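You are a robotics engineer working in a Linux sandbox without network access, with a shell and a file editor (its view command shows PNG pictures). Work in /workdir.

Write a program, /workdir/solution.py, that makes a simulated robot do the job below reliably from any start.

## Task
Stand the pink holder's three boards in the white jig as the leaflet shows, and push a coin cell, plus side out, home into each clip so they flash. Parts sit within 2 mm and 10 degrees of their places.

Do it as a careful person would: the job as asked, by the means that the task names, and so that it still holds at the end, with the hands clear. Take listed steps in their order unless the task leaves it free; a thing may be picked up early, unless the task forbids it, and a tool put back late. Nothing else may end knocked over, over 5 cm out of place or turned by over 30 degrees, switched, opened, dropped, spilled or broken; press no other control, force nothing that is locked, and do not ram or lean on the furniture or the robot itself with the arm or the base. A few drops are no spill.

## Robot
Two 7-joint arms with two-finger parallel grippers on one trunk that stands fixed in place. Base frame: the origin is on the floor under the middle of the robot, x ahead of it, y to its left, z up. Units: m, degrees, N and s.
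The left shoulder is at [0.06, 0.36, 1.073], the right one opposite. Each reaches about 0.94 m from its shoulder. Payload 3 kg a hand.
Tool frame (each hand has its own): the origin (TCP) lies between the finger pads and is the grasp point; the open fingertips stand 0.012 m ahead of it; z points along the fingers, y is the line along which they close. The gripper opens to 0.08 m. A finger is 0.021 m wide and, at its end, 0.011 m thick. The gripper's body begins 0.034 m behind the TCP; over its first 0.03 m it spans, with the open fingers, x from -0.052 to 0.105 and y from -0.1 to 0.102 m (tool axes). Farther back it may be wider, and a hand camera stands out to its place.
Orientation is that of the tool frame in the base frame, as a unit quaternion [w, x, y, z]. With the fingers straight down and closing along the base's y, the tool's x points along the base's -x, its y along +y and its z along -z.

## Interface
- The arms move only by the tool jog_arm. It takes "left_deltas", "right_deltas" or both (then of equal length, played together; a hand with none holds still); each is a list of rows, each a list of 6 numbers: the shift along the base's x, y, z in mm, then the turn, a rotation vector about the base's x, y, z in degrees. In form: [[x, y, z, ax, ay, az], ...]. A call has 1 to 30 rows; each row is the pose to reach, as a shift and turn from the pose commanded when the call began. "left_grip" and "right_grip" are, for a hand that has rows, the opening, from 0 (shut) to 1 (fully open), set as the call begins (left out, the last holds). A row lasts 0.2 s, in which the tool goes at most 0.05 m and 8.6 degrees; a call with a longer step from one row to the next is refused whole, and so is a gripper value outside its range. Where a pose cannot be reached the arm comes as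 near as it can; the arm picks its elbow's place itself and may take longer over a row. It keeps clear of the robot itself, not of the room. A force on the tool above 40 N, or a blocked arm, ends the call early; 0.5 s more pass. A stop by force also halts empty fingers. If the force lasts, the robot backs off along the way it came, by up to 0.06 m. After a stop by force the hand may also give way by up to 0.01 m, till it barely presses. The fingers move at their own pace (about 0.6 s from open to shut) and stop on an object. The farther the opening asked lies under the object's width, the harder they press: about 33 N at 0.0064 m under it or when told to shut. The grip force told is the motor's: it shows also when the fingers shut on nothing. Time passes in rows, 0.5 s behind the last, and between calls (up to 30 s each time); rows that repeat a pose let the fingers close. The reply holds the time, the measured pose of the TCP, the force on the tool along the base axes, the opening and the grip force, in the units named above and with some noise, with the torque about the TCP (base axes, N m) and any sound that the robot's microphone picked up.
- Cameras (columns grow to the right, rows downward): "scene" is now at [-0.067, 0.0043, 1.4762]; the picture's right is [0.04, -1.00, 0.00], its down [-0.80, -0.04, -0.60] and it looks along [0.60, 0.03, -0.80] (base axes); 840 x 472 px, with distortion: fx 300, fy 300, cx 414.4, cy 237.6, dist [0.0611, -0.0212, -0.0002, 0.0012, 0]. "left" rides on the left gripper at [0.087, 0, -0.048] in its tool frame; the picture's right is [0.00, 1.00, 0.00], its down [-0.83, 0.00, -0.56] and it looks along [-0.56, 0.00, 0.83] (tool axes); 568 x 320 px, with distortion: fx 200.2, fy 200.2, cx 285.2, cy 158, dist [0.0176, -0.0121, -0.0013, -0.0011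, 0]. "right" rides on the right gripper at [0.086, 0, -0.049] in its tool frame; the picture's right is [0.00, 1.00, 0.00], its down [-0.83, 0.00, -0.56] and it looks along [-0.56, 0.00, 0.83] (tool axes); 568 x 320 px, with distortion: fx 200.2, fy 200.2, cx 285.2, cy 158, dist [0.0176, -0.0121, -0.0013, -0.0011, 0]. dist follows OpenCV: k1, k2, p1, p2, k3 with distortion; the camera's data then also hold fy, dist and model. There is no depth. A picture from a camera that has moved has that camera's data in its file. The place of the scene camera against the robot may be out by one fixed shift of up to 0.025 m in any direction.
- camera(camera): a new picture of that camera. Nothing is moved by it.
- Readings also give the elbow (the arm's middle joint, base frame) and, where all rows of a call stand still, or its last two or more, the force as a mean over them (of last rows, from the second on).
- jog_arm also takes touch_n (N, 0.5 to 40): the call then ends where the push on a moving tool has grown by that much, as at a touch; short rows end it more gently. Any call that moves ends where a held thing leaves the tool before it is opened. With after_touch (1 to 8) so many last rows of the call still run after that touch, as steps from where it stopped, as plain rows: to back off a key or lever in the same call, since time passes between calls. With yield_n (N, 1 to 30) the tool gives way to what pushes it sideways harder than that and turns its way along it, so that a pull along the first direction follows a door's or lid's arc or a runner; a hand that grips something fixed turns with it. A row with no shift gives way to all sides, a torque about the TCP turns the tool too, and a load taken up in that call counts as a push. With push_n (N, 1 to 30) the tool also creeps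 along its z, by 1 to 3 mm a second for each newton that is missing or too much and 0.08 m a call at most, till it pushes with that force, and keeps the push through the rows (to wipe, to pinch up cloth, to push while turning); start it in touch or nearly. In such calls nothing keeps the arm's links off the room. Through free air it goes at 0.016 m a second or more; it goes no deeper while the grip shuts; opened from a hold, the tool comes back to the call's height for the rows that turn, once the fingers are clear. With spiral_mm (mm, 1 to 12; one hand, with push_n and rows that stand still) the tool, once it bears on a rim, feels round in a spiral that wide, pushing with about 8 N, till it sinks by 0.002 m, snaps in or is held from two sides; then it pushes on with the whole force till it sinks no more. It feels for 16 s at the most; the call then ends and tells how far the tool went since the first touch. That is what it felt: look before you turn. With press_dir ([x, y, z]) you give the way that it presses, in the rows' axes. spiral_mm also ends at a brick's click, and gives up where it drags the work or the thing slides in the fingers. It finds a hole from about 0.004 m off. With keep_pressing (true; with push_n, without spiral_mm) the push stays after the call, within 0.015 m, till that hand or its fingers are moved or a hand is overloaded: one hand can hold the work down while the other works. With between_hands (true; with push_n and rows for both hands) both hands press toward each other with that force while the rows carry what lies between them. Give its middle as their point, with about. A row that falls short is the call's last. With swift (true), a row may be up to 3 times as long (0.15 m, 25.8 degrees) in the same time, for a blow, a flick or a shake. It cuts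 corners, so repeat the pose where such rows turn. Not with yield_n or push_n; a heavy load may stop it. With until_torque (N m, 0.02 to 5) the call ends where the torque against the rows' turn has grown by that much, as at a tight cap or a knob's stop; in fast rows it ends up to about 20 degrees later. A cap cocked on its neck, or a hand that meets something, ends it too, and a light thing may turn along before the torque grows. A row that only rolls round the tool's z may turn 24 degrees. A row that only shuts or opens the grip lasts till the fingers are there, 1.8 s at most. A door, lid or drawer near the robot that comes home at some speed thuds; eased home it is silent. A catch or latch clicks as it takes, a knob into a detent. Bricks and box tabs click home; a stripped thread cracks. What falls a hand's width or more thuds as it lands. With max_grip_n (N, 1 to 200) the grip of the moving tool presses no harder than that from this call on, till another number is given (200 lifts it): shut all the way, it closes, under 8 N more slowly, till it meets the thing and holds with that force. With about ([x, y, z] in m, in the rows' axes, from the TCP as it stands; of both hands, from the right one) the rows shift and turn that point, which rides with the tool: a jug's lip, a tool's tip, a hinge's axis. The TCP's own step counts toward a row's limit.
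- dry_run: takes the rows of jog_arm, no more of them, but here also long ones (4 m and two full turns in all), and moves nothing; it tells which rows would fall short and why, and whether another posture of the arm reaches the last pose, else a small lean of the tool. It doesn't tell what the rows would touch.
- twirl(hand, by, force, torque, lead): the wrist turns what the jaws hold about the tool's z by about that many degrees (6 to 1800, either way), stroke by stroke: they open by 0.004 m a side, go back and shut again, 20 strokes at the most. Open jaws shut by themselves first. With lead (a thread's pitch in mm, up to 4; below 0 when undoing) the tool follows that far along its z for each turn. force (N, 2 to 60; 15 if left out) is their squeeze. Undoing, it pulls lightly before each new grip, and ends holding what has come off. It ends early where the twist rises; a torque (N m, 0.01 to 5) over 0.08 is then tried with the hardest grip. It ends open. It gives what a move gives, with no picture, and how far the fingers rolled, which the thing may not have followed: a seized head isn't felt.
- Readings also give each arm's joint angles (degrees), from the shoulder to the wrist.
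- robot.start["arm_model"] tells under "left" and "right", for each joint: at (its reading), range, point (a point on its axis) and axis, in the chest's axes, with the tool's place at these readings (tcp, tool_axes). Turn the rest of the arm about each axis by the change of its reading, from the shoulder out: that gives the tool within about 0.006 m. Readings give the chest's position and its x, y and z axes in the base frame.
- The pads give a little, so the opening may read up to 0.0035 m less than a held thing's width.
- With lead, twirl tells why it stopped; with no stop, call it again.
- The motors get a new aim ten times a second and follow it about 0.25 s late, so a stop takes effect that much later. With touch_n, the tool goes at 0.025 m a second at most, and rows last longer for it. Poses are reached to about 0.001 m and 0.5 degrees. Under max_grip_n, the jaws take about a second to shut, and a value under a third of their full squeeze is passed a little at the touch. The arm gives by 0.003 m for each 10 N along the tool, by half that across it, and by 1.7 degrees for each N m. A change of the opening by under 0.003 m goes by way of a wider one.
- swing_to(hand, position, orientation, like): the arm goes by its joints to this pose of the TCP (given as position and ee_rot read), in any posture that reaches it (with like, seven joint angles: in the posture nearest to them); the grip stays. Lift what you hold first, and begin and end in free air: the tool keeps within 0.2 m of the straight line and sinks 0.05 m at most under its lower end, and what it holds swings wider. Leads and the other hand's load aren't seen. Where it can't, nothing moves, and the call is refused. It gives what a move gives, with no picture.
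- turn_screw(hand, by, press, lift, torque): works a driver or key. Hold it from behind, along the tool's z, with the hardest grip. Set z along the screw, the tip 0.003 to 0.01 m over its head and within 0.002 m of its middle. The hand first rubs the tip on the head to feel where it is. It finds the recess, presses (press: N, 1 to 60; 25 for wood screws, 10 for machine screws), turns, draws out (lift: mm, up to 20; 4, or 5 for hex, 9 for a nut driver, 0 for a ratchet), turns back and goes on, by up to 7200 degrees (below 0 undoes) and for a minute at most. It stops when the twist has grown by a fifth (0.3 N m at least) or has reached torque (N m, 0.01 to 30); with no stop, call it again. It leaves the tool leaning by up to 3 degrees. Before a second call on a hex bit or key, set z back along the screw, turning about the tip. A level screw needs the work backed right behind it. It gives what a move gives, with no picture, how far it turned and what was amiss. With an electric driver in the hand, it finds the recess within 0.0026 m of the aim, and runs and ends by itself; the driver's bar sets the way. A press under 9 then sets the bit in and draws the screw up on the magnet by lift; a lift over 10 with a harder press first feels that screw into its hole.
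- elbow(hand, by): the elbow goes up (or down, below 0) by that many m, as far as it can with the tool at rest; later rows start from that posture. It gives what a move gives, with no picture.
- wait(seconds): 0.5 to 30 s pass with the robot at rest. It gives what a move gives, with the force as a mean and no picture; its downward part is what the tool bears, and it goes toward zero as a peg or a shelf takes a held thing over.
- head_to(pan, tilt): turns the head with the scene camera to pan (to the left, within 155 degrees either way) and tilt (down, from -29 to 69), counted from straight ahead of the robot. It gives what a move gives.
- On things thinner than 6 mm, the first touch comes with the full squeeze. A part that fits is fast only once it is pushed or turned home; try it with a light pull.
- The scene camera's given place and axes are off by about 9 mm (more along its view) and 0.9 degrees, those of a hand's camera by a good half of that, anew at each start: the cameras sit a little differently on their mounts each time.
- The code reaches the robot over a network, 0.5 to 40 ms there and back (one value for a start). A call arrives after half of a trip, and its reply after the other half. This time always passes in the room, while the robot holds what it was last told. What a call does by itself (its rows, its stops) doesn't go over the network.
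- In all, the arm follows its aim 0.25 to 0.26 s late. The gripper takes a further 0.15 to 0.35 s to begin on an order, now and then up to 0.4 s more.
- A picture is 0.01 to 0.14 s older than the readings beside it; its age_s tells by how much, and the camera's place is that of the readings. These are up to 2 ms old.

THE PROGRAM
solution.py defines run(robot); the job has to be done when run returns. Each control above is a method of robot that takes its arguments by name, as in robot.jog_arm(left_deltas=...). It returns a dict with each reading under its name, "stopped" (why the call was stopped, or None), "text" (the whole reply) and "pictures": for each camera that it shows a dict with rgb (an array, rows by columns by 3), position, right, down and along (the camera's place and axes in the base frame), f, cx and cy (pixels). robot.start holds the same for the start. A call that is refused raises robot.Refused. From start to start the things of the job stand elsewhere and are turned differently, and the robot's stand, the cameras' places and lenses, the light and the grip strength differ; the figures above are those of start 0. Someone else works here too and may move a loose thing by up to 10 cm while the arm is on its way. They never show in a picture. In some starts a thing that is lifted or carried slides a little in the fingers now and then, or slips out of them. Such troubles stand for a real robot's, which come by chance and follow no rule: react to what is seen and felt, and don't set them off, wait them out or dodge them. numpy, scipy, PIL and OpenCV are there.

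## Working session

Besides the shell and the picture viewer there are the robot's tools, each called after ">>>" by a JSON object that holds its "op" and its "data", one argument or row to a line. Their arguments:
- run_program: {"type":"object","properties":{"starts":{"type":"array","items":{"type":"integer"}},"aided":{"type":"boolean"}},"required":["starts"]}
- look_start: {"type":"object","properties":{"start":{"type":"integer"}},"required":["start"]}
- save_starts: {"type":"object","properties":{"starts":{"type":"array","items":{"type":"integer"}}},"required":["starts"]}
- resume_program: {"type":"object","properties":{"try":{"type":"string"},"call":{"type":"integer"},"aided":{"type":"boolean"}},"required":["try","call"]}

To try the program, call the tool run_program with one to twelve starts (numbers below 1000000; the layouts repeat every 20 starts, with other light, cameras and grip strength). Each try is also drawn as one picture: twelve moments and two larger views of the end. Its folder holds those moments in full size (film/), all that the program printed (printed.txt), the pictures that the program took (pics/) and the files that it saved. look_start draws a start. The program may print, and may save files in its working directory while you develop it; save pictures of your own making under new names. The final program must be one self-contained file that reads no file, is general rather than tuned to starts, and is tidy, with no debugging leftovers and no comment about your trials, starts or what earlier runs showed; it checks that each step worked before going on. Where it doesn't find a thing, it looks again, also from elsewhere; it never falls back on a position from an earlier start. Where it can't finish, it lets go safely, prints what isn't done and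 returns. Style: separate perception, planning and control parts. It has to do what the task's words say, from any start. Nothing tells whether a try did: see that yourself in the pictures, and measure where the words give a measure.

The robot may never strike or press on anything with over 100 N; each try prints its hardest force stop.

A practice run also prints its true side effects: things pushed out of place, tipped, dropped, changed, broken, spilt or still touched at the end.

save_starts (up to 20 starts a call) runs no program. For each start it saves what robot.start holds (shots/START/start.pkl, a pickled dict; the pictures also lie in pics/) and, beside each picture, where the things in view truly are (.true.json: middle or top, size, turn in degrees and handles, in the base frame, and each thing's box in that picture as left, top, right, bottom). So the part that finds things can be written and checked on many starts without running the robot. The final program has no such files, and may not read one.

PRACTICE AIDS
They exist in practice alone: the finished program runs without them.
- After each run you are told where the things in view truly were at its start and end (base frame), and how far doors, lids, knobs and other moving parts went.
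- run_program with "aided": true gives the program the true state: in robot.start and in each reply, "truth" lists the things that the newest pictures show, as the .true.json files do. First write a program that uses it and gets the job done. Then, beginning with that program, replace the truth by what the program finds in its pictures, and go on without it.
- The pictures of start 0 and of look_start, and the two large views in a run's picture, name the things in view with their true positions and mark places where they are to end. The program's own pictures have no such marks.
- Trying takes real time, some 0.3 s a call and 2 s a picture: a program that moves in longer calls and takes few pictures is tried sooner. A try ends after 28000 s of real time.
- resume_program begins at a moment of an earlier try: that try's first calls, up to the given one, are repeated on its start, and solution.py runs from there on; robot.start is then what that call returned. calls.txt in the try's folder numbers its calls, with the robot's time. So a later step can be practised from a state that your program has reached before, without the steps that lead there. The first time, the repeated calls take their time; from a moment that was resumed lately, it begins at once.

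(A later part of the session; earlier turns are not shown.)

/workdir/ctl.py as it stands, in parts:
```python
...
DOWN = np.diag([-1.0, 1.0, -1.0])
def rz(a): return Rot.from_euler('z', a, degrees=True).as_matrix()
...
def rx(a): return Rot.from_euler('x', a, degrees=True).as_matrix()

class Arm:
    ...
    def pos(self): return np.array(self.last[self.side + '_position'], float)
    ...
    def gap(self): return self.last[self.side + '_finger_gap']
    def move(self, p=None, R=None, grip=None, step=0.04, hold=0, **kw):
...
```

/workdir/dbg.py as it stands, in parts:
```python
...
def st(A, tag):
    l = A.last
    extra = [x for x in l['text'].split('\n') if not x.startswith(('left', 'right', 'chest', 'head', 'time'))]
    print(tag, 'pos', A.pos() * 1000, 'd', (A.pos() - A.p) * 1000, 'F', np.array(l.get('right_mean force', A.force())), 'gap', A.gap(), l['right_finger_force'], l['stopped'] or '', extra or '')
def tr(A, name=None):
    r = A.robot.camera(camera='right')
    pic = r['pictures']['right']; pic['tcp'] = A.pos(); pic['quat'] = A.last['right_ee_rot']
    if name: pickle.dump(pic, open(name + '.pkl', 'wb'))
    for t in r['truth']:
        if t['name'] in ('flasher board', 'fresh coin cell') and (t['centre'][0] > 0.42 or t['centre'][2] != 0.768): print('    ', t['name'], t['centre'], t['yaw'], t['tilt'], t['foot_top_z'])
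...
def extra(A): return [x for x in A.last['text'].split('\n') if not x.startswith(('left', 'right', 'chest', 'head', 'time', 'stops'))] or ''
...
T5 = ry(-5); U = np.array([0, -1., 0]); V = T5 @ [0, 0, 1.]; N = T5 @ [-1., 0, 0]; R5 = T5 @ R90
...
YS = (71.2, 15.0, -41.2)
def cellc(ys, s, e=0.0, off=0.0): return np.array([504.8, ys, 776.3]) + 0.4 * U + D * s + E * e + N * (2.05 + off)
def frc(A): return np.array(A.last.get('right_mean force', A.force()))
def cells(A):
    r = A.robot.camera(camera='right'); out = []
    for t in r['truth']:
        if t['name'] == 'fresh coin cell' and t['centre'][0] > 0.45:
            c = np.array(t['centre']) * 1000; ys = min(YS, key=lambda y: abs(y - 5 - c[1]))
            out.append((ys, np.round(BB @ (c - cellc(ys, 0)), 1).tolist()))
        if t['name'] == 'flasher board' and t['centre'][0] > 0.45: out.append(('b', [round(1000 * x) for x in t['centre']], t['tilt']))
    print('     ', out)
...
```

View /workdir/tmp/a.png

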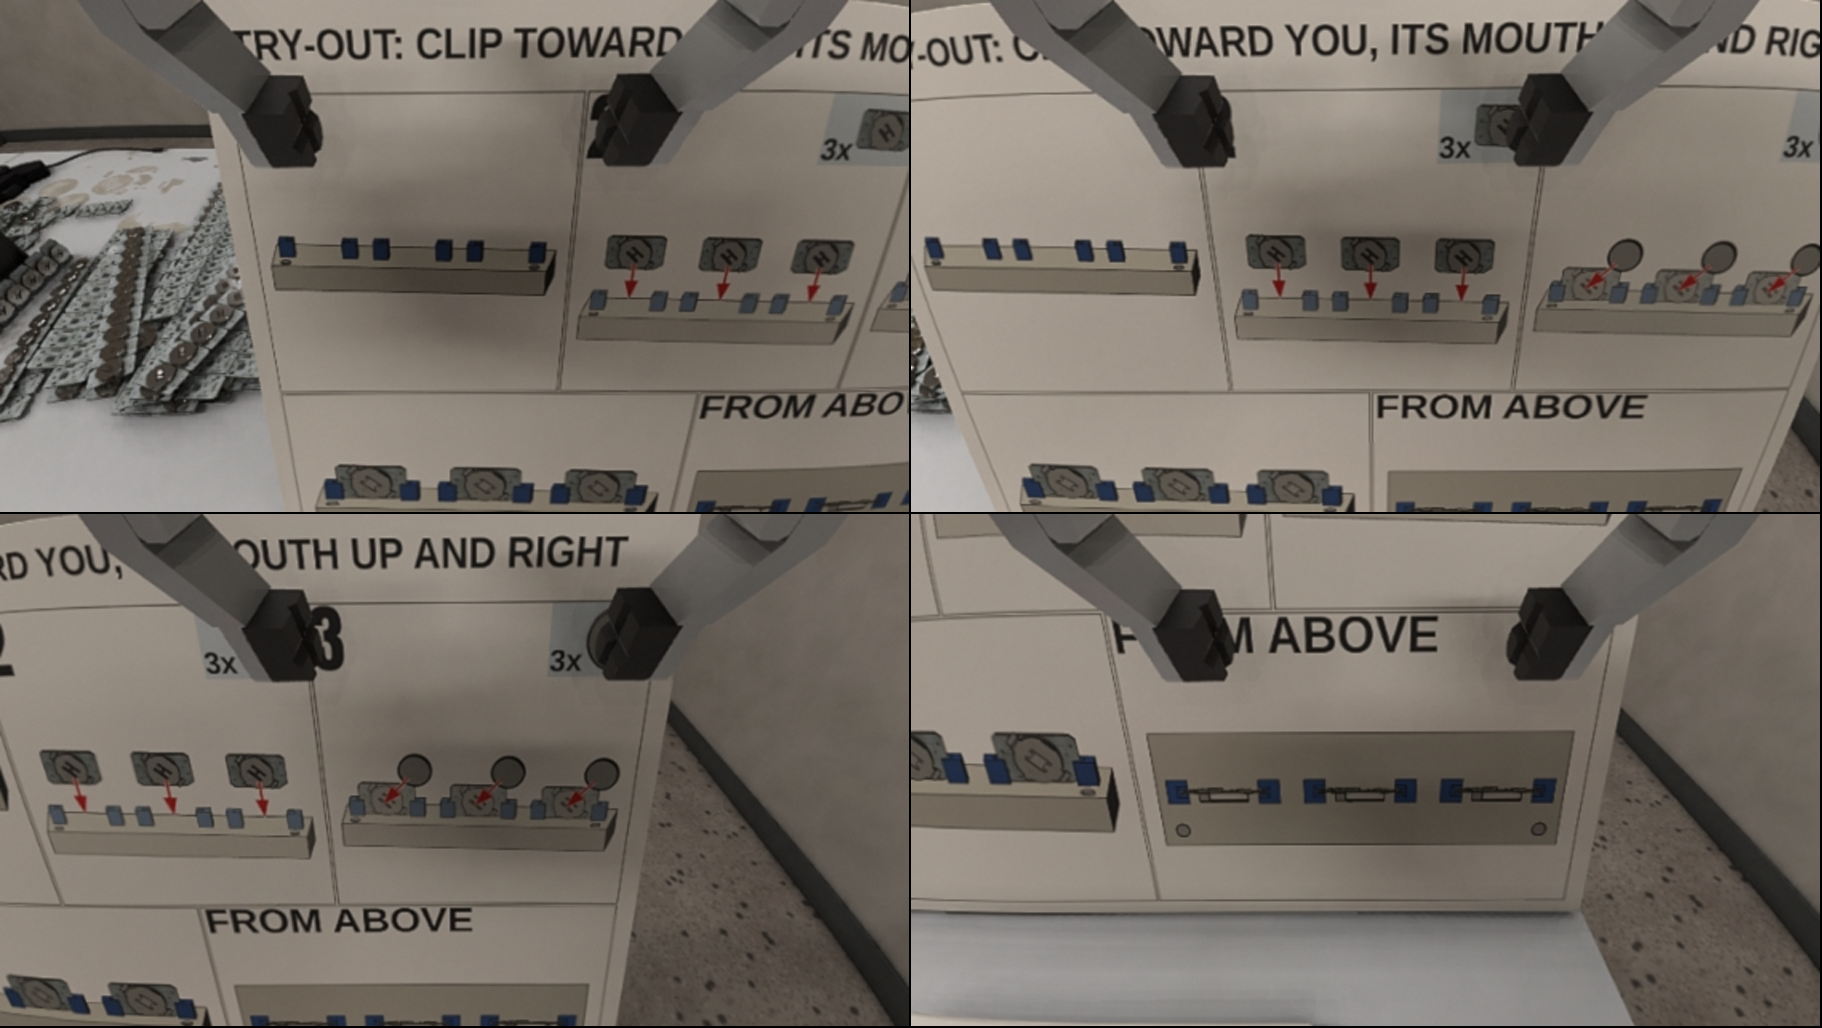

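```bash
cd /workdir; for r in 033 036; do echo "=== $r"; awk '/^def run/,0' runs/${r}_start0/solution.py; cat runs/${r}_start0/printed.txt | cut -c1-200; done
```

```text
=== 033
def run(robot):
    A = Arm(robot, 'right')
    A.move([0.47, 0.0, 0.90]); A.move(R=DOWN)
    Rm = rz(-90) @ DOWN
    A.move(R=Rm)
    R = T5 @ rx(43) @ Rm
    print(R[:, 2], -D)
    ys = YS[2]
    def tcp(s): return (cellc(ys, s + 10) + N * 4.0 - R @ np.array([4.0, 0, 11.8])) / 1000
    A.move(tcp(60), R, hold=1); st(A, 'pre'); print(A.last['right_joint angles'])
    A.move(tcp(14), step=0.005, hold=2); st(A, 'near')
    for s in (11, 10, 9, 8, 7):
        A.move(tcp(s), hold=2); print('  s', s, BB @ (A.pos() - tcp(0)) * 1000, BB @ frc(A), extra(A))
    for k in range(14):
        A.last = robot.jog_arm(right_deltas=[[0.] * 6] * 30, push_n=30, keep_pressing=True)
        print('  push', np.round(BB @ (A.pos() - tcp(0)) * 1000, 2).tolist(), BB @ frc(A), extra(A))
    A.sync(); A.move(tcp(20), R, step=0.002); A.move(tcp(50)); cells(A)
[ 0.1  0.7 -0.7] [ 0.1  0.7 -0.7]
pre pos [494.3 -99.8 833.2] d [0.5 0.5 0.5] F [ 0.  -0.5 -0.6] gap 0.0 25.3  
[44.1, 19.3, -19.3, 137.3, 94.2, 41.5, 30.7]
near pos [496.4 -68.5 800.3] d [-0.3  0.4  1.2] F [0.  0.2 0.2] gap 0.0 25.5  
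  s 11 [11.6  1.3 -0.2] [-0.   0.6  0.2] 
  s 10 [10.1  1.3 -0.2] [ 0.1  0.  -0.2] 
  s 9 [10.1  1.3 -0.2] [ 0.2  0.4 -0.1] 
  s 8 [ 9.5  1.2 -0.2] [ 2.5  0.1 -0.3] 
  s 7 [ 9.4  1.4 -0.2] [ 3.7 -0.3 -0. ] 
  push [8.07, 0.95, -2.66] [28.7  2.5  2.6] 
  push [7.92, 0.67, -2.73] [29.7  2.3  1.9] 
  push [7.7, 0.61, -2.72] [29.7  2.5  1.7] 
  push [7.4, 0.6, -3.0] [29.8  2.6  1.7] 
  push [7.26, 0.61, -2.99] [29.8  2.9  1.7] 
  push [7.04, 0.54, -3.07] [30.   2.7  1.8] 
  push [6.82, 0.47, -3.15] [29.9  2.7  1.8] 
  push [6.69, 0.35, -2.84] [30.1  2.4  1.8] 
  push [6.62, 0.28, -2.83] [29.8  2.2  1.8] 
  push [6.54, 0.21, -2.92] [30.   1.2  1.5] 
  push [6.4, 0.08, -2.8] [29.9  1.   1.2] 
  push [6.14, 0.24, -2.59] [30.   0.2  1.3] 
  push [6.0, 0.11, -2.48] [29.8 -0.4  1. ] 
  push [4.23, 0.11, -3.47] [29.9  0.4  0.6] 
      [('b', [503, 71, 776], 95), (71.2, [10.5, 0.5, 1.1]), ('b', [503, 15, 776], 95), (15.0, [9.6, -0.0, 1.2]), ('b', [503, -41, 776], 95), (-41.2, [3.8, 0.2, 0.5])]
=== 036
def run(robot):
    A = Arm(robot, 'right')
    A.move([0.47, 0.0, 0.90]); A.move(R=DOWN)
    Rm = rz(-90) @ DOWN
    A.move(R=Rm)
    for ys, tilt, lx, noff, F in [(YS[2], 43, -8.0, 6.5, 30), (YS[1], 43, -8.0, 1.7, 30), (YS[0], 43, -8.0, -6.5, 30)]:
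        R = T5 @ rx(tilt) @ Rm
        def tcp(s): return (cellc(ys, s + 10) + N * noff - R @ np.array([lx, 0, 11.8])) / 1000
        def sen(): return BB @ (A.pos() - tcp(0)) * 1000
        def rep(tag): print(tag, np.round(sen(), 2).tolist(), BB @ frc(A), A.gap(), extra(A))
        A.move(tcp(50), R, hold=1)
        A.move(tcp(14), step=0.005, hold=2)
        A.move(tcp(9), step=0.001, hold=2); rep('touch')
        for k in range(20):
            A.last = robot.jog_arm(right_deltas=[[0.] * 6] * 30, push_n=F, keep_pressing=True); rep(' push')
            if sen()[0] < 5.5: break
        A.sync(); A.move(tcp(20), R, step=0.002); A.move(tcp(50)); cells(A)
touch [9.4, 1.26, -0.26] [ 2.2  0.  -0.1] 0.0 
 push [6.77, 0.87, -2.37] [28.7  4.5  3.8] 0.0 
 push [6.47, 0.72, -2.55] [30.1  3.9  2.3] 0.0 
 push [6.38, 0.64, -2.74] [30.1  3.4  1.5] 0.0 
 push [5.18, 0.34, -3.75] [29.6  3.4  1. ] 0.0 
      [('b', [503, 71, 776], 95), (71.2, [10.5, 0.5, 1.1]), ('b', [503, 15, 776], 95), (15.0, [9.6, -0.0, 1.2]), ('b', [503, -40, 776], 95), (-41.2, [9.4, 0.0, 0.2])]
touch [6.4, -0.02, 1.6] [27.   1.7  3.6] 0.0 
 push [7.09, -0.2, 1.36] [29.9  0.8  3.5] 0.0 
 push [5.72, -0.25, 1.05] [29.7  1.3  2.6] 0.0 
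 push [0.8, -0.05, 0.45] [29.1  2.1  2.1] 0.0 
      [('b', [503, 71, 776], 95), (71.2, [10.5, 0.5, 1.1]), ('b', [503, 15, 776], 95), (15.0, [1.8, -0.5, 0.7]), ('b', [503, -40, 776], 95), (-41.2, [9.4, 0.0, 0.2])]
touch [6.25, 0.52, 1.24] [23.7  1.   2.8] 0.0 
 push [2.99, 2.4, 0.14] [29.4  3.2  3.4] 0.0 
      [('b', [500, 48, 799], 93), (71.2, [40.9, -1.2, 1.2]), ('b', [503, 15, 776], 95), ('b', [503, -40, 776], 95)]
```

```bash
cd /workdir; tail -5 runs/031_start0/calls.txt | cut -c1-200; sed -n '85,90p' runs/031_start0/calls.txt | cut -c1-200; awk '/^def run/,0' runs/031_start0/solution.py
cat ctl.py dbg.py > solution.py; cat >> solution.py <<'EOF'
def run(robot):
    A = Arm(robot, 'right')
    A.move([0.47, 0.0, 0.90]); A.move(R=DOWN)
    for ys, phi, u0, F in [(YS[2], -12, 1.0, 20), (YS[1], -12, 1.0, 8), (YS[0], -12, 2.5, 30)]:
        R = T5 @ rz(phi) @ DOWN
        C = np.array([504.8, ys, 776.3])
        # back edge of right finger at N=1.4 when at u=14
        ty = R[:, 1]; tx = R[:, 0]
        edge = -ty * 15 - tx * 10.5
        print('edge', edge @ U, edge @ N)
        p = C + U * u0 + V * (1.5 + 11.8) + N * (1.6 - edge @ N)
        p = p - U * ((-tx * 5) @ U)
        A.move((p + V * 30) / 1000, R, grip=0.56, hold=2)
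        A.move(p / 1000, step=0.005, hold=2); st(A, 'down'); cells(A)
        A.move(grip=0.0, max_grip_n=F, hold=8); st(A, 'pinch'); tr(A, 'p%d' % ys); cells(A)
        A.move(hold=8); st(A, 'pinch')
        A.move(grip=0.56, hold=4)
        A.move((p + V * 30) / 1000, step=0.005); cells(A)
EOF
```

```text
84 151.2 s jog_arm
85 151.9 s jog_arm
86 151.9 s camera
87 153.2 s jog_arm
88 153.9 s jog_arm
85 151.9 s jog_arm
86 151.9 s camera
87 153.2 s jog_arm
88 153.9 s jog_arm
def run(robot):
    A = Arm(robot, 'right')
    for y, ys, rel in [(0.13, YS[0], 17), (0.085, YS[1], 14), (0.04, YS[2], 11)]:
        def at(s, off, ee=0.3): return (cellc(ys, s, ee, off) + V * 17) / 1000
        A.move([0.41, y, 0.82], R90, grip=0.15)
        A.move([0.41, y, 0.785], step=0.01, hold=1)
        A.move(grip=0.0, hold=4)
        A.move([0.41, y, 0.825], step=0.01)
        A.move(at(40, 3), R5)
        A.move(at(21, 3), step=0.005, hold=1)
        A.move(at(21, -0.2), hold=1)
        A.move(at(rel, -0.2), step=0.001, hold=2)
        A.move(grip=0.1, hold=4)
        A.move(A.p + V * 0.025, step=0.005); cells(A)
    ys = YS[2]; loc = [-9, 4, 12]; R = R5
    def tcp(s): return (cellc(ys, s + 10) - R @ np.array(loc) * [1, 1, 1]) / 1000
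    print(R @ loc)
    A.move(tcp(20) + [0, 0, 0.02], R, grip=0.0)
    A.move(tcp(13), step=0.005, hold=2)
    for k in range(4):
        rows = [list(-D * 5) + [0, 0, 0], [0.] * 6] * 15
        A.last = robot.jog_arm(right_deltas=[[float(x) for x in r] for r in rows]); print(BB @ (A.pos() - tcp(0)) * 1000, BB @ frc(A), extra(A))
        A.move(tcp(20)); cells(A); A.move(tcp(13), step=0.005, hold=2)
    A.move(tcp(30))
```

>>> {"op": "resume_program", "data": {
  "try": "031_start0",
  "call": 88,
  "aided": true
}}

```text
start 0: the program ran to its end; ended at 209 s after 32 calls; force stops 0; side effects: none; picture: runs/040_start0/film.png
truly, at the start (base frame, m): flasher board middle [0.41, -0.02, 0.768], turned 0.0 degrees; fresh coin cell middle [0.41, 0.13, 0.768], turned -90.0 degrees; flasher board middle [0.41, -0.06, 0.768], turned -180.0 degrees; fresh coin cell middle [0.41, 0.085, 0.768], turned -90.0 degrees; flasher board middle [0.41, -0.1, 0.768], turned 0.0 degrees; fresh coin cell middle [0.41, 0.04, 0.768], turned -90.0 degrees; leaflet middle [0.671, 0.015, 0.883], turned -90.0 degrees; strip of 14 circuit boards middle [0.822, 0.264, 0.753], turned -93.0 degrees; strip of 13 circuit boards middle [0.816, 0.333, 0.777], turned 74.0 degrees; strip of 11 circuit boards middle [0.795, 0.368, 0.774], turned 87.0 degrees; strip of 13 circuit boards middle [0.837, 0.304, 0.765], turned -94.0 degrees; strip of 13 circuit boards middle [0.835, 0.293, 0.759], turned 88.0 degrees; strip of 14 circuit boards middle [0.829, 0.34, 0.766], turned -91.0 degrees; strip of 14 circuit boards middle [0.843, 0.3, 0.753], turned -92.0 degrees; strip of 14 circuit boards middle [0.84, 0.335, 0.759], turned 91.0 degrees; strip of 14 circuit boards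 middle [0.821, 0.369, 0.762], turned 94.0 degrees
truly, at the end (base frame, m): flasher board middle [0.503, 0.071, 0.776], turned -90.0 degrees; fresh coin cell middle [0.502, 0.068, 0.782], turned -91.0 degrees; flasher board middle [0.503, 0.015, 0.776], turned -90.0 degrees; fresh coin cell middle [0.502, 0.011, 0.783], turned -92.0 degrees; flasher board middle [0.503, -0.041, 0.776], turned -90.0 degrees; fresh coin cell middle [0.502, -0.045, 0.782], turned -92.0 degrees; leaflet middle [0.671, 0.015, 0.883], turned -90.0 degrees; plug charger middle [0.615, 0.585, 0.762], turned 105.0 degrees; strip of 14 circuit boards middle [0.822, 0.264, 0.753], turned -93.0 degrees; parts tray middle [0.86, -0.06, 0.767], turned 87.0 degrees; strip of 13 circuit boards middle [0.835, 0.293, 0.759], turned 88.0 degrees; strip of 13 circuit boards middle [0.816, 0.333, 0.777], turned 74.0 degrees; strip of 13 circuit boards middle [0.837, 0.304, 0.765], turned -94.0 degrees; strip of 14 circuit boards middle [0.843, 0.3, 0.753], turned -92.0 degrees; strip of 11 circuit boards middle [0.795, 0.368, 0.774], turned 87.0 degrees; strip of 14 circuit boards middle [0.829, 0.34, 0.766], turned -91.0 degrees
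], 95), (71.2, [10.5, 0.5, 1.1]), ('b', [503, 15, 776], 95), (15.0, [9.6, -0.0, 1.2]), ('b', [503, -41, 776], 95), (-41.2, [6.7, 1.6, 0.2])]
edge 16.85528676459356 -7.15187444543857
down pos [494.7  15.2 789.4] d [-0.2  0.2  0.6] F [-0.1  0.2 -0.1] gap 0.0454 0.1  
      [('b', [503, 71, 776], 95), (71.2, [10.5, 0.5, 1.1]), ('b', [503, 15, 776], 95), (15.0, [9.6, -0.0, 1.2]), ('b', [503, -41, 776], 95), (-41.2, [6.7, 1.6, 0.2])]
pinch pos [495.2  17.3 790.2] d [0.3 2.3 1.4] F [0.3 2.7 1.2] gap 0.0301 7.4  
     flasher board [0.503, 0.071, 0.776] -90.0 95 [0.766, 0.787]
     fresh coin cell [0.501, 0.064, 0.784] -93.0 97 [0.772, 0.795]
     flasher board [0.503, 0.014, 0.777] -90.0 96 [0.765, 0.788]
     fresh coin cell [0.502, 0.01, 0.784] -92.0 96 [0.771, 0.796]
     flasher board [0.503, -0.041, 0.776] -90.0 95 [0.766, 0.787]
     fresh coin cell [0.502, -0.045, 0.782] -92.0 96 [0.771, 0.794]
      [('b', [503, 71, 776], 95), (71.2, [10.5, 0.5, 1.1]), ('b', [503, 14, 777], 96), (15.0, [8.9, 2.0, 0.1]), ('b', [503, -41, 776], 95), (-41.2, [6.7, 1.6, 0.2])]
pinch pos [495.2  17.3 790.1] d [0.3 2.3 1.3] F [0.6 3.7 0.5] gap 0.0301 7.6  
      [('b', [503, 71, 776], 95), (71.2, [10.5, 0.5, 1.1]), ('b', [503, 15, 776], 95), (15.0, [7.5, 2.1, 0.2]), ('b', [503, -41, 776], 95), (-41.2, [6.7, 1.6, 0.2])]
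edge 16.85528676459356 -7.15187444543857
down pos [495.1  69.9 789.3] d [0.2 0.2 0.5] F [-0.1  0.1 -0.2] gap 0.045 0.0  
      [('b', [503, 71, 776], 95), (71.2, [10.5, 0.5, 1.1]), ('b', [503, 15, 776], 95), (15.0, [7.5, 2.1, 0.2]), ('b', [503, -41, 776], 95), (-41.2, [6.7, 1.6, 0.2])]
pinch pos [495.6  73.4 790.6] d [0.7 3.7 1.8] F [ 3.4  7.1 -0.8] gap 0.0289 32.9  
     flasher board [0.503, 0.07, 0.778] -90.0 94 [0.767, 0.789]
     fresh coin cell [0.502, 0.067, 0.784] -92.0 95 [0.772, 0.796]
     flasher board [0.503, 0.015, 0.776] -90.0 95 [0.766, 0.787]
     fresh coin cell [0.502, 0.011, 0.783] -92.0 96 [0.771, 0.796]
     flasher board [0.503, -0.041, 0.776] -90.0 95 [0.766, 0.787]
     fresh coin cell [0.502, -0.045, 0.782] -92.0 96 [0.771, 0.794]
      [('b', [503, 70, 778], 94), (71.2, [8.4, 2.6, 0.1]), ('b', [503, 15, 776], 95), (15.0, [7.5, 2.1, 0.2]), ('b', [503, -41, 776], 95), (-41.2, [6.7, 1.6, 0.2])]
pinch pos [495.6  73.4 790.6] d [0.7 3.7 1.8] F [ 3.9  7.5 -0.9] gap 0.0289 33.1  
      [('b', [503, 71, 776], 95), (71.2, [6.2, 2.0, 0.2]), ('b', [503, 15, 776], 95), (15.0, [7.5, 2.1, 0.2]), ('b', [503, -41, 776], 95), (-41.2, [6.7, 1.6, 0.2])]
```

```bash
cd /workdir; cat ctl.py dbg.py > solution.py; cat >> solution.py <<'EOF'
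def one(A, ys):
    r = A.robot.camera(camera='right'); out = []
    for t in r['truth']:
        c = np.array(t['centre']) * 1000
        if abs(c[1] - ys) < 22 and 450 < c[0] < 550:
            if t['name'] == 'fresh coin cell': out.append(('c', np.round(BB @ (c - cellc(ys, 0)), 1).tolist(), t['tilt']))
            if t['name'] == 'flasher board': out.append(('b', [round(x) for x in c], t['tilt']))
    return out
def run(robot):
    A = Arm(robot, 'right')
    A.move([0.47, 0.0, 0.90]); A.move(R=DOWN)
    for ys, phi, way in [(YS[2], -12, D), (YS[1], -12, U), (YS[0], -12, (D + U) / np.linalg.norm(D + U))]:
        R = T5 @ rz(phi) @ DOWN
        ty = R[:, 1]; tx = R[:, 0]
        edge = -ty * 22.5 - tx * 10.5 - V * 11.8
        def p(t): return (cellc(ys, 10) + U * 10 - N * 0.6 - V * 1.0 - way * t - edge) / 1000
        A.move(p(-2) + V * 0.03, R, grip=0.56, hold=2)
        A.move(p(-2), step=0.005, hold=2)
        for t in (0, 1, 2, 3, 4, 5, 7, 9):
            A.move(p(t), step=0.0005, hold=2); print(t, BB @ (A.pos() - p(0)) * 1000, BB @ frc(A), one(A, ys))
            if np.linalg.norm(frc(A)) > 9: break
        A.move(p(-2)); A.move(p(-2) + V * 0.03, step=0.005); print(one(A, ys))
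EOF
```

```text
(no output)
```

>>> {"op": "resume_program", "data": {
  "try": "031_start0",
  "call": 88,
  "aided": true
}}

```text
start 0: the program ran to its end; ended at 200 s after 47 calls; force stops 0; side effects: none; picture: runs/041_start0/film.png
truly, at the start (base frame, m): flasher board middle [0.41, -0.02, 0.768], turned 0.0 degrees; fresh coin cell middle [0.41, 0.13, 0.768], turned -90.0 degrees; flasher board middle [0.41, -0.06, 0.768], turned -180.0 degrees; fresh coin cell middle [0.41, 0.085, 0.768], turned -90.0 degrees; flasher board middle [0.41, -0.1, 0.768], turned 0.0 degrees; fresh coin cell middle [0.41, 0.04, 0.768], turned -90.0 degrees; leaflet middle [0.671, 0.015, 0.883], turned -90.0 degrees; strip of 14 circuit boards middle [0.822, 0.264, 0.753], turned -93.0 degrees; strip of 13 circuit boards middle [0.816, 0.333, 0.777], turned 74.0 degrees; strip of 11 circuit boards middle [0.795, 0.368, 0.774], turned 87.0 degrees; strip of 13 circuit boards middle [0.837, 0.304, 0.765], turned -94.0 degrees; strip of 13 circuit boards middle [0.835, 0.293, 0.759], turned 88.0 degrees; strip of 14 circuit boards middle [0.829, 0.34, 0.766], turned -91.0 degrees; strip of 14 circuit boards middle [0.843, 0.3, 0.753], turned -92.0 degrees; strip of 14 circuit boards middle [0.84, 0.335, 0.759], turned 91.0 degrees; strip of 14 circuit boards middle [0.821, 0.369, 0.762], turned 94.0 degrees
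truly, at the end (base frame, m): flasher board middle [0.503, 0.071, 0.776], turned -90.0 degrees; fresh coin cell middle [0.502, 0.065, 0.783], turned -92.0 degrees; flasher board middle [0.503, 0.015, 0.776], turned -90.0 degrees; fresh coin cell middle [0.502, 0.008, 0.783], turned -91.0 degrees; flasher board middle [0.503, -0.04, 0.776], turned -90.0 degrees; fresh coin cell middle [0.502, -0.048, 0.783], turned -91.0 degrees; leaflet middle [0.671, 0.015, 0.883], turned -90.0 degrees; plug charger middle [0.615, 0.585, 0.762], turned 105.0 degrees; strip of 14 circuit boards middle [0.822, 0.264, 0.753], turned -93.0 degrees; parts tray middle [0.86, -0.06, 0.767], turned 87.0 degrees; strip of 13 circuit boards middle [0.835, 0.293, 0.759], turned 88.0 degrees; strip of 13 circuit boards middle [0.816, 0.333, 0.777], turned 74.0 degrees; strip of 13 circuit boards middle [0.837, 0.304, 0.765], turned -94.0 degrees; strip of 14 circuit boards middle [0.843, 0.3, 0.753], turned -92.0 degrees; strip of 11 circuit boards middle [0.795, 0.368, 0.774], turned 87.0 degrees; strip of 14 circuit boards middle [0.829, 0.34, 0.766], turned -91.0 degrees
0 [ 1.9  1.  -0.4] [ 4.9 -0.2  0.1] [('b', [503, -40, 776], 95), ('c', [9.4, 0.0, 0.2], 95)]
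1 [ 1.3  0.6 -0.2] [ 4.1 -0.8  0.8] [('b', [503, -40, 776], 95), ('c', [10.2, 0.7, 0.1], 95)]
2 [ 0.7  0.5 -0.3] [ 7.8 -1.   0.6] [('b', [503, -40, 776], 95), ('c', [9.4, 0.0, 0.2], 95)]
3 [ 0.1  0.1 -0.2] [ 9.5 -2.6  1.2] [('b', [503, -40, 776], 94), ('c', [9.4, 0.0, 0.2], 95)]
[('b', [503, -40, 776], 95), ('c', [9.4, 0.0, 0.2], 96)]
0 [1.3 0.7 0.3] [ 2.5 -1.   0.3] [('b', [503, 15, 776], 95), ('c', [9.6, -0.1, 0.2], 96)]
1 [1.1 1.1 0.2] [ 4.5 -2.1  0.1] [('b', [503, 15, 776], 95), ('c', [9.6, -0.1, 0.2], 96)]
2 [0.9 1.  0.1] [ 6.2 -2.4  0.4] [('b', [503, 16, 776], 95), ('c', [8.9, 0.6, 0.2], 96)]
3 [ 0.8  1.2 -0.2] [ 8.5 -3.1  1. ] [('b', [503, 16, 776], 95), ('c', [8.9, 0.6, 0.2], 96)]
[('b', [503, 15, 776], 95), ('c', [9.6, -0.1, 0.2], 96)]
0 [0.  0.6 0.5] [ 0.  -0.  -0.2] [('b', [503, 71, 776], 95), ('c', [9.0, 0.5, 0.2], 96)]
1 [-0.2  1.3  0.5] [ 0.7 -0.5 -0.1] [('b', [503, 72, 776], 95), ('c', [9.0, 0.5, 0.2], 96)]
2 [-0.8  1.9  0.5] [ 1.8 -0.9 -0.1] [('b', [503, 72, 776], 95), ('c', [8.3, 1.2, 0.2], 96)]
3 [-1.1  1.7  0.7] [ 3.1 -1.1 -0.1] [('b', [503, 72, 776], 95), ('c', [8.3, 1.2, 0.2], 96)]
4 [-1.9  1.6  0.2] [ 5.2 -2.5  0.6] [('b', [503, 72, 776], 94), ('c', [8.3, 1.2, 0.2], 95)]
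5 [-2.3  1.6  0.1] [ 7.6 -3.4  0.6] [('b', [503, 72, 776], 93), ('c', [8.3, 1.2, 0.2], 94)]
7 [-2.6  2.  -0.6] [10.1 -4.2  0.9] [('b', [504, 72, 776], 92), ('c', [8.3, 1.1, -0.8], 93)]
[('b', [503, 71, 776], 95), ('c', [9.0, 0.5, 0.2], 96)]
```

```bash
cd /workdir; cat $(ls -d runs/* | tail -1)/printed.txt
```

```text
0 [ 1.9  1.  -0.4] [ 4.9 -0.2  0.1] [('b', [503, -40, 776], 95), ('c', [9.4, 0.0, 0.2], 95)]
1 [ 1.3  0.6 -0.2] [ 4.1 -0.8  0.8] [('b', [503, -40, 776], 95), ('c', [10.2, 0.7, 0.1], 95)]
2 [ 0.7  0.5 -0.3] [ 7.8 -1.   0.6] [('b', [503, -40, 776], 95), ('c', [9.4, 0.0, 0.2], 95)]
3 [ 0.1  0.1 -0.2] [ 9.5 -2.6  1.2] [('b', [503, -40, 776], 94), ('c', [9.4, 0.0, 0.2], 95)]
[('b', [503, -40, 776], 95), ('c', [9.4, 0.0, 0.2], 96)]
0 [1.3 0.7 0.3] [ 2.5 -1.   0.3] [('b', [503, 15, 776], 95), ('c', [9.6, -0.1, 0.2], 96)]
1 [1.1 1.1 0.2] [ 4.5 -2.1  0.1] [('b', [503, 15, 776], 95), ('c', [9.6, -0.1, 0.2], 96)]
2 [0.9 1.  0.1] [ 6.2 -2.4  0.4] [('b', [503, 16, 776], 95), ('c', [8.9, 0.6, 0.2], 96)]
3 [ 0.8  1.2 -0.2] [ 8.5 -3.1  1. ] [('b', [503, 16, 776], 95), ('c', [8.9, 0.6, 0.2], 96)]
[('b', [503, 15, 776], 95), ('c', [9.6, -0.1, 0.2], 96)]
0 [0.  0.6 0.5] [ 0.  -0.  -0.2] [('b', [503, 71, 776], 95), ('c', [9.0, 0.5, 0.2], 96)]
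1 [-0.2  1.3  0.5] [ 0.7 -0.5 -0.1] [('b', [503, 72, 776], 95), ('c', [9.0, 0.5, 0.2], 96)]
2 [-0.8  1.9  0.5] [ 1.8 -0.9 -0.1] [('b', [503, 72, 776], 95), ('c', [8.3, 1.2, 0.2], 96)]
3 [-1.1  1.7  0.7] [ 3.1 -1.1 -0.1] [('b', [503, 72, 776], 95), ('c', [8.3, 1.2, 0.2], 96)]
4 [-1.9  1.6  0.2] [ 5.2 -2.5  0.6] [('b', [503, 72, 776], 94), ('c', [8.3, 1.2, 0.2], 95)]
5 [-2.3  1.6  0.1] [ 7.6 -3.4  0.6] [('b', [503, 72, 776], 93), ('c', [8.3, 1.2, 0.2], 94)]
7 [-2.6  2.  -0.6] [10.1 -4.2  0.9] [('b', [504, 72, 776], 92), ('c', [8.3, 1.1, -0.8], 93)]
[('b', [503, 71, 776], 95), ('c', [9.0, 0.5, 0.2], 96)]
```

```bash
cd /workdir; cat >> dbg.py <<'EOF'
def one(A, ys):
    r = A.robot.camera(camera='right'); out = []
    for t in r['truth']:
        c = np.array(t['centre']) * 1000
        if abs(c[1] - ys) < 22 and 450 < c[0] < 550:
            if t['name'] == 'fresh coin cell': out.append(('c', np.round(BB @ (c - cellc(ys, 0)), 1).tolist(), t['tilt']))
            if t['name'] == 'flasher board': out.append(('b', [round(x) for x in c], t['tilt']))
    return out
def pinch_pose(ys, R, g, vl, bias, nr=2.0):
    C = np.array([504.8, ys, 776.3]); tx, ty, tz = R.T
    X = C + U * (-16.5 + bias) + V * vl          # left finger's inner tip edge, in the board's plane
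    base = X - ty * g / 2 - tz * 11.8
    corner = base - ty * g / 2 - tx * 10.5 + tz * 11.8
    t = (nr - (corner - C) @ N) / (tx @ N)
    return (base + tx * t) / 1000
EOF
cat ctl.py dbg.py > solution.py; cat >> solution.py <<'EOF'
def run(robot):
    A = Arm(robot, 'right')
    A.move([0.47, 0.0, 0.90]); A.move(R=DOWN)
    for ys, al, v0, F in [(YS[0], 0, 8, 6), (YS[1], 8, 7, 6), (YS[2], 15, 6, 6)]:
        R = T5 @ rx(-al) @ rz(-12) @ DOWN
        p = pinch_pose(ys, R, 33, v0, 1.0)
        A.move(p + V * 0.03, R, grip=0.56, hold=2)
        A.move(p, step=0.005, hold=2); print('alpha', al, one(A, ys))
        A.move(grip=0.0, max_grip_n=F, hold=8)
        for v in np.arange(v0, -3.1, -1.5):
            A.move(pinch_pose(ys, R, A.gap() * 1000, v, 1.0), step=0.0005, hold=2)
            e = (A.pos() - A.p) * 1000; f = frc(A)
            print(v, A.gap(), A.last['right_finger_force'], 'err', np.array([U, V, N]) @ e, 'F', np.array([U, V, N]) @ f, one(A, ys), extra(A))
        A.move(grip=0.56, hold=4)
        A.move(p + V * 0.03, step=0.005); print(one(A, ys))
EOF
```

```text
(no output)
```

>>> {"op": "resume_program", "data": {
  "try": "031_start0",
  "call": 88,
  "aided": true
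}}

```text
start 0: the program ran to its end; ended at 249 s after 67 calls; force stops 0; side effects: none; picture: runs/042_start0/film.png
truly, at the start (base frame, m): flasher board middle [0.41, -0.02, 0.768], turned 0.0 degrees; fresh coin cell middle [0.41, 0.13, 0.768], turned -90.0 degrees; flasher board middle [0.41, -0.06, 0.768], turned -180.0 degrees; fresh coin cell middle [0.41, 0.085, 0.768], turned -90.0 degrees; flasher board middle [0.41, -0.1, 0.768], turned 0.0 degrees; fresh coin cell middle [0.41, 0.04, 0.768], turned -90.0 degrees; leaflet middle [0.671, 0.015, 0.883], turned -90.0 degrees; strip of 14 circuit boards middle [0.822, 0.264, 0.753], turned -93.0 degrees; strip of 13 circuit boards middle [0.816, 0.333, 0.777], turned 74.0 degrees; strip of 11 circuit boards middle [0.795, 0.368, 0.774], turned 87.0 degrees; strip of 13 circuit boards middle [0.837, 0.304, 0.765], turned -94.0 degrees; strip of 13 circuit boards middle [0.835, 0.293, 0.759], turned 88.0 degrees; strip of 14 circuit boards middle [0.829, 0.34, 0.766], turned -91.0 degrees; strip of 14 circuit boards middle [0.843, 0.3, 0.753], turned -92.0 degrees; strip of 14 circuit boards middle [0.84, 0.335, 0.759], turned 91.0 degrees; strip of 14 circuit boards middle [0.821, 0.369, 0.762], turned 94.0 degrees
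truly, at the end (base frame, m): flasher board middle [0.507, 0.071, 0.776], turned -76.0 degrees; fresh coin cell middle [0.507, 0.07, 0.777], turned -76.0 degrees; flasher board middle [0.503, 0.015, 0.776], turned -90.0 degrees; fresh coin cell middle [0.502, 0.016, 0.777], turned -91.0 degrees; flasher board middle [0.503, -0.041, 0.776], turned -90.0 degrees; fresh coin cell middle [0.502, -0.044, 0.779], turned -93.0 degrees; leaflet middle [0.671, 0.015, 0.883], turned -90.0 degrees; plug charger middle [0.615, 0.585, 0.762], turned 105.0 degrees; parts tray middle [0.86, -0.06, 0.767], turned 87.0 degrees
('b', [503, 73, 781], 92), ('c', [4.2, 6.9, -0.9], 92)] 
3.5 0.0212 6.2 err [ 1.4  6.8 -1.7] F [ 7.7 13.6  0.4] [('b', [504, 73, 782], 91), ('c', [4.2, 6.9, -0.9], 91)] 
2.0 0.0213 6.0 err [ 1.   8.3 -2.1] F [ 8.  15.4  0.7] [('b', [504, 73, 782], 90), ('c', [3.5, 6.3, -0.8], 90)] 
0.5 0.0214 6.3 err [ 0.8  9.5 -2.2] F [ 7.5 18.7 -0.4] [('b', [504, 73, 782], 88), ('c', [2.8, 6.9, -1.8], 89)] 
-1.0 0.0214 6.2 err [ 0.7 10.8 -2.3] F [ 8.  20.8  0.5] [('b', [504, 73, 782], 88), ('c', [2.8, 6.9, -1.8], 88)] 
-2.5 0.0218 6.7 err [ 0.8 12.  -2.6] F [ 9.2 22.7  0.6] [('b', [505, 73, 782], 87), ('c', [2.8, 6.9, -1.8], 87)] 
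[('b', [506, 71, 781], 83), ('c', [4.0, 4.0, -2.7], 83)]
alpha 8 [('b', [503, 15, 776], 95), ('c', [9.6, -0.0, 1.2], 97)]
7.0 0.0274 4.2 err [-0.2  2.3 -0.1] F [-1.1  2.5 -1.3] [('b', [503, 14, 777], 97), ('c', [8.3, 1.4, 1.2], 97)] 
5.5 0.0271 2.9 err [-0.4  2.6 -0.4] F [-0.9  3.8 -0.2] [('b', [503, 15, 776], 96), ('c', [6.8, 1.4, 0.2], 96)] 
4.0 0.0271 3.6 err [-0.7  2.9 -0.4] F [-0.3  4.2 -0.8] [('b', [503, 15, 776], 96), ('c', [5.4, 1.5, 0.3], 96)] 
2.5 0.0267 5.4 err [-0.6  3.5 -0.5] F [-1.8  5.   0.3] [('b', [503, 15, 776], 95), ('c', [4.6, 0.8, 0.4], 95)] 
1.0 0.0265 4.2 err [-0.8  3.8  0.1] F [-0.2  5.3 -1.9] [('b', [503, 15, 776], 96), ('c', [3.2, 0.8, 0.5], 96)] 
-0.5 0.0258 4.9 err [-1.   3.3 -0.3] F [-0.7  3.9 -2. ] [('b', [503, 14, 776], 96), ('c', [1.8, 0.9, 0.6], 96)] 
-2.0 0.0253 3.7 err [-1.   3.6 -0.4] F [0.4 6.9 0.6] [('b', [503, 15, 776], 95), ('c', [0.4, 0.9, 0.7], 95)] 
[('b', [503, 14, 776], 95), ('c', [0.4, 0.9, 0.7], 95)]
alpha 15 [('b', [503, -40, 776], 95), ('c', [9.4, 0.0, 0.2], 96)]
6.0 0.0105 3.9 err [-2.2  3.9 -1.7] F [-3.   5.  -1.8] [('b', [503, -42, 778], 98), ('c', [7.4, 0.9, 1.2], 98)] 
4.5 0.0084 3.5 err [-1.6  4.4 -2.4] F [ 0.   7.5 -3.2] [('b', [503, -41, 777], 98), ('c', [4.5, 0.9, 0.4], 99)] 
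3.0 0.0076 4.3 err [-1.6  5.1 -2.2] F [-1.6  8.1 -2.8] [('b', [503, -41, 776], 96), ('c', [3.8, 1.7, 0.4], 97)] 
1.5 0.0076 4.7 err [-1.2  6.5 -2.4] F [-0.5 12.4 -2.3] [('b', [503, -41, 776], 96), ('c', [3.1, 1.0, 0.5], 97)] 
0.0 0.0076 3.9 err [-1.3  7.9 -2.4] F [ 0.7 14.6 -2.1] [('b', [503, -41, 776], 96), ('c', [3.1, 1.0, 0.5], 96)] 
-1.5 0.0077 4.8 err [-1.4  9.3 -2.5] F [ 1.1 17.5 -1.4] [('b', [503, -41, 776], 96), ('c', [3.1, 1.0, 0.5], 96)] 
-3.0 0.008 4.9 err [-1.6 10.7 -2.4] F [ 2.8 22.7 -0. ] [('b', [503, -40, 776], 95), ('c', [3.1, 1.0, 0.5], 96)] 
[('b', [503, -41, 776], 95), ('c', [3.8, 0.2, 0.5], 95)]
```

```bash
cd /workdir; head -5 runs/042_start0/printed.txt; ls runs/042_start0/pics | head -40
```

```text
alpha 0 [('b', [503, 71, 776], 95), ('c', [10.5, 0.5, 1.1], 97)]
8.0 0.0217 7.9 err [ 6.7  2.6 -1.9] F [17.5  9.1  0.8] [('b', [504, 72, 776], 90), ('c', [6.2, 3.3, -0.8], 91)] 
6.5 0.0217 6.0 err [ 2.1  4.5 -1.3] F [ 7.3  9.1 -1.1] [('b', [504, 73, 781], 92), ('c', [4.9, 6.2, -0.9], 92)] 
5.0 0.0213 5.8 err [ 1.7  5.6 -1.2] F [ 6.8 11.1  0.2] [('b', [503, 73, 781], 92), ('c', [4.2, 6.9, -0.9], 92)] 
3.5 0.0212 6.2 err [ 1.4  6.8 -1.7] F [ 7.7 13.6  0.4] [('b', [504, 73, 782], 91), ('c', [4.2, 6.9, -0.9], 91)] 
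120_right.json
120_right.png
124_right.json
124_right.png
126_right.json
126_right.png
128_right.json
128_right.png
130_right.json
130_right.png
132_right.json
132_right.png
135_right.json
135_right.png
137_right.json
137_right.png
139_right.json
139_right.png
142_right.json
142_right.png
146_right.json
146_right.png
150_right.json
150_right.png
152_right.json
152_right.png
154_right.json
154_right.png
156_right.json
156_right.png
158_right.json
158_right.png
160_right.json
160_right.png
163_right.json
163_right.png
166_right.json
166_right.png
169_right.json
169_right.png
```

```bash
cd /workdir; cat ctl.py dbg.py > solution.py; cat >> solution.py <<'EOF'
def run(robot):
    A = Arm(robot, 'right')
    A.move([0.47, 0.0, 0.90]); A.move(R=DOWN)
    for ys, al, v0, F, bias in [(YS[0], 0, 4, 5, 1.0), (YS[1], 4, 3.5, 5, 1.0), (YS[2], 4, 3.5, 5, -0.5)]:
        R = T5 @ rx(-al) @ rz(-12) @ DOWN
        g = 31
        p = pinch_pose(ys, R, g, v0, bias)
        A.move(p + V * 0.03, R, grip=0.56, hold=2)
        A.move(p, step=0.005, hold=2); print('alpha', al, one(A, ys))
        def rep(tag):
            e = (A.pos() - A.p) * 1000; f = frc(A)
            print(tag, A.gap(), A.last['right_finger_force'], 'err', np.array([U, V, N]) @ e, 'F', np.array([U, V, N]) @ f, one(A, ys), extra(A))
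        for k in range(4):
            A.move(grip=0.0, max_grip_n=F, hold=8); rep(' shut')
            g = A.gap() * 1000
            A.move(pinch_pose(ys, R, g - 1, -2, bias), step=0.001, hold=2); rep('  down')
            g = A.gap() * 1000
            A.move(pinch_pose(ys, R, g, 0, bias), grip=(g + 8) / 80, hold=3)
            A.move(pinch_pose(ys, R, g, v0, bias), hold=1)
        A.move(p + V * 0.03, step=0.005); print(one(A, ys))
EOF
```

```text
(no output)
```

>>> {"op": "resume_program", "data": {
  "try": "031_start0",
  "call": 88,
  "aided": true
}}

```text
start 0: the program ran to its end; ended at 310 s after 89 calls; force stops 1, the hardest at 40 N; side effects: none; picture: runs/043_start0/film.png
truly, at the start (base frame, m): flasher board middle [0.41, -0.02, 0.768], turned 0.0 degrees; fresh coin cell middle [0.41, 0.13, 0.768], turned -90.0 degrees; flasher board middle [0.41, -0.06, 0.768], turned -180.0 degrees; fresh coin cell middle [0.41, 0.085, 0.768], turned -90.0 degrees; flasher board middle [0.41, -0.1, 0.768], turned 0.0 degrees; fresh coin cell middle [0.41, 0.04, 0.768], turned -90.0 degrees; leaflet middle [0.671, 0.015, 0.883], turned -90.0 degrees; strip of 14 circuit boards middle [0.822, 0.264, 0.753], turned -93.0 degrees; strip of 13 circuit boards middle [0.816, 0.333, 0.777], turned 74.0 degrees; strip of 11 circuit boards middle [0.795, 0.368, 0.774], turned 87.0 degrees; strip of 13 circuit boards middle [0.837, 0.304, 0.765], turned -94.0 degrees; strip of 13 circuit boards middle [0.835, 0.293, 0.759], turned 88.0 degrees; strip of 14 circuit boards middle [0.829, 0.34, 0.766], turned -91.0 degrees; strip of 14 circuit boards middle [0.843, 0.3, 0.753], turned -92.0 degrees; strip of 14 circuit boards middle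 [0.84, 0.335, 0.759], turned 91.0 degrees; strip of 14 circuit boards middle [0.821, 0.369, 0.762], turned 94.0 degrees
truly, at the end (base frame, m): flasher board middle [0.503, 0.071, 0.776], turned -90.0 degrees; fresh coin cell middle [0.502, 0.071, 0.776], turned -88.0 degrees; flasher board middle [0.503, 0.015, 0.776], turned -90.0 degrees; fresh coin cell middle [0.502, 0.016, 0.776], turned -89.0 degrees; flasher board middle [0.503, -0.041, 0.776], turned -90.0 degrees; fresh coin cell middle [0.502, -0.04, 0.776], turned -88.0 degrees; leaflet middle [0.671, 0.015, 0.883], turned -90.0 degrees; plug charger middle [0.615, 0.585, 0.762], turned 105.0 degrees; parts tray middle [0.86, -0.06, 0.767], turned 87.0 degrees
rr [-1.   1.3 -0.5] F [-0.8  2.1 -0.3] [('b', [503, 70, 776], 96), ('c', [1.2, 0.1, 0.7], 96)] 
  down 0.0258 6.2 err [-0.   3.7 -0.6] F [ 3.5  7.7 -0.2] [('b', [503, 71, 776], 96), ('c', [-0.2, 0.1, 0.8], 96)] 
[('b', [503, 71, 776], 95), ('c', [-0.2, 0.1, 0.8], 95)]
alpha 4 [('b', [503, 15, 776], 95), ('c', [9.6, -0.0, 1.2], 97)]
 shut 0.03 4.7 err [-1.   1.2 -0.2] F [-0.3  0.5 -0.4] [('b', [503, 14, 776], 96), ('c', [7.5, 2.1, 0.2], 96)] 
  down 0.0295 1.8 err [-0.8  3.3 -0.9] F [0.8 5.  0.4] [('b', [503, 15, 776], 95), ('c', [5.4, 1.5, 0.3], 95)] 
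 shut 0.029 5.2 err [-0.7  0.6 -0.6] F [-0.4 -0.1  0.1] [('b', [503, 15, 777], 95), ('c', [5.4, 1.5, 0.3], 95)] 
  down 0.0284 3.7 err [-0.8  3.1 -0.9] F [0.8 5.6 0.5] [('b', [503, 15, 776], 95), ('c', [3.2, 0.8, 0.5], 95)] 
 shut 0.0273 5.7 err [-1.1  0.8 -0.5] F [-0.7 -0.1 -0.2] [('b', [503, 14, 776], 95), ('c', [3.2, 0.8, 0.5], 95)] 
  down 0.0261 3.5 err [-0.5  3.1 -0.8] F [0.1 5.  0.5] [('b', [504, 15, 776], 93), ('c', [1.0, 0.1, -0.3], 93)] 
 shut 0.0238 3.1 err [-1.3  2.2  0.1] F [-2.1  1.2 -0.1] [('b', [503, 14, 777], 96), ('c', [0.4, 0.9, 0.7], 96)] 
  down 0.0251 6.9 err [-0.2  4.7 -0.7] F [3.8 9.6 1.5] [('b', [503, 15, 776], 95), ('c', [-1.1, 0.9, -0.2], 95)] 
stopped stopped in row 4 (right hand): the force on the tool passed its limit at 40 N (the readings are from after the stop); the commanded pose is now the measured one
[('b', [503, 15, 776], 95), ('c', [-1.0, 1.0, 0.8], 95)]
alpha 4 [('b', [503, -40, 776], 95), ('c', [9.4, 0.0, 0.2], 96)]
 shut 0.0297 6.3 err [-0.2  0.4 -0.2] F [0.3 0.3 0.1] [('b', [503, -41, 777], 92), ('c', [7.3, 2.2, -0.8], 92)] 
  down 0.029 4.4 err [-0.1  3.1 -0.8] F [1.7 6.8 1.2] [('b', [504, -40, 777], 90), ('c', [4.5, 2.3, -0.7], 90)] 
 shut 0.0287 5.3 err [-0.2 -0.2  0.1] F [ 0.  -0.1  0. ] [('b', [503, -41, 777], 94), ('c', [4.6, 2.3, 0.3], 95)] 
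  down 0.0283 2.9 err [ 0.4  2.9 -0.2] F [3.8 7.3 1.6] [('b', [503, -41, 776], 94), ('c', [3.1, 1.0, 0.5], 94)] 
 shut 0.0272 5.5 err [-0.2 -0.1 -0.1] F [ 0.  -0.  -0.1] [('b', [503, -41, 777], 95), ('c', [2.4, 1.7, 0.5], 95)] 
  down 0.0264 4.0 err [-0.2  3.  -0.3] F [1.9 7.3 1.3] [('b', [503, -40, 776], 94), ('c', [0.9, 1.7, -0.4], 94)] 
 shut 0.0255 3.1 err [-0.5 -0.  -0.4] F [-0.   0.2  0. ] [('b', [503, -41, 776], 95), ('c', [0.3, 1.1, 0.7], 95)] 
  down 0.0257 4.4 err [ 0.3  3.1 -0.9] F [4.5 9.3 2. ] [('b', [503, -40, 776], 95), ('c', [-1.2, 1.1, -0.2], 95)] 
[('b', [503, -41, 776], 95), ('c', [-1.1, 1.1, 0.8], 95)]
```

```bash
cd /workdir; head -16 $(ls -d runs/* | tail -1)/printed.txt
```

```text
alpha 0 [('b', [503, 71, 776], 95), ('c', [10.5, 0.5, 1.1], 97)]
 shut 0.0302 5.7 err [-0.8  1.  -0.4] F [-0.1  0.4 -0.1] [('b', [503, 71, 776], 95), ('c', [7.7, 1.9, 0.2], 95)] 
  down 0.0296 4.3 err [-0.8  2.7 -0.6] F [1.  4.9 0.8] [('b', [503, 71, 776], 95), ('c', [5.5, 1.3, 0.3], 95)] 
 shut 0.0294 5.2 err [-1.   0.8  0.2] F [-0.  -0.  -0.1] [('b', [503, 71, 777], 95), ('c', [5.5, 1.3, 0.3], 95)] 
  down 0.0286 2.8 err [-0.7  2.8  0. ] F [0.8 4.2 0.1] [('b', [503, 71, 776], 95), ('c', [3.4, 0.7, 0.5], 95)] 
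 shut 0.028 4.8 err [-0.9  0.5 -0.4] F [-0.2  0.2 -0.1] [('b', [503, 71, 776], 94), ('c', [3.4, 0.7, 0.5], 94)] 
  down 0.027 4.7 err [-0.8  2.7 -0.4] F [1.  4.4 0.7] [('b', [503, 71, 776], 95), ('c', [2.0, 0.7, 0.6], 95)] 
 shut 0.0254 4.6 err [-1.   1.3 -0.5] F [-0.8  2.1 -0.3] [('b', [503, 70, 776], 96), ('c', [1.2, 0.1, 0.7], 96)] 
  down 0.0258 6.2 err [-0.   3.7 -0.6] F [ 3.5  7.7 -0.2] [('b', [503, 71, 776], 96), ('c', [-0.2, 0.1, 0.8], 96)] 
[('b', [503, 71, 776], 95), ('c', [-0.2, 0.1, 0.8], 95)]
alpha 4 [('b', [503, 15, 776], 95), ('c', [9.6, -0.0, 1.2], 97)]
 shut 0.03 4.7 err [-1.   1.2 -0.2] F [-0.3  0.5 -0.4] [('b', [503, 14, 776], 96), ('c', [7.5, 2.1, 0.2], 96)] 
  down 0.0295 1.8 err [-0.8  3.3 -0.9] F [0.8 5.  0.4] [('b', [503, 15, 776], 95), ('c', [5.4, 1.5, 0.3], 95)] 
 shut 0.029 5.2 err [-0.7  0.6 -0.6] F [-0.4 -0.1  0.1] [('b', [503, 15, 777], 95), ('c', [5.4, 1.5, 0.3], 95)] 
  down 0.0284 3.7 err [-0.8  3.1 -0.9] F [0.8 5.6 0.5] [('b', [503, 15, 776], 95), ('c', [3.2, 0.8, 0.5], 95)] 
 shut 0.0273 5.7 err [-1.1  0.8 -0.5] F [-0.7 -0.1 -0.2] [('b', [503, 14, 776], 95), ('c', [3.2, 0.8, 0.5], 95)] 
```

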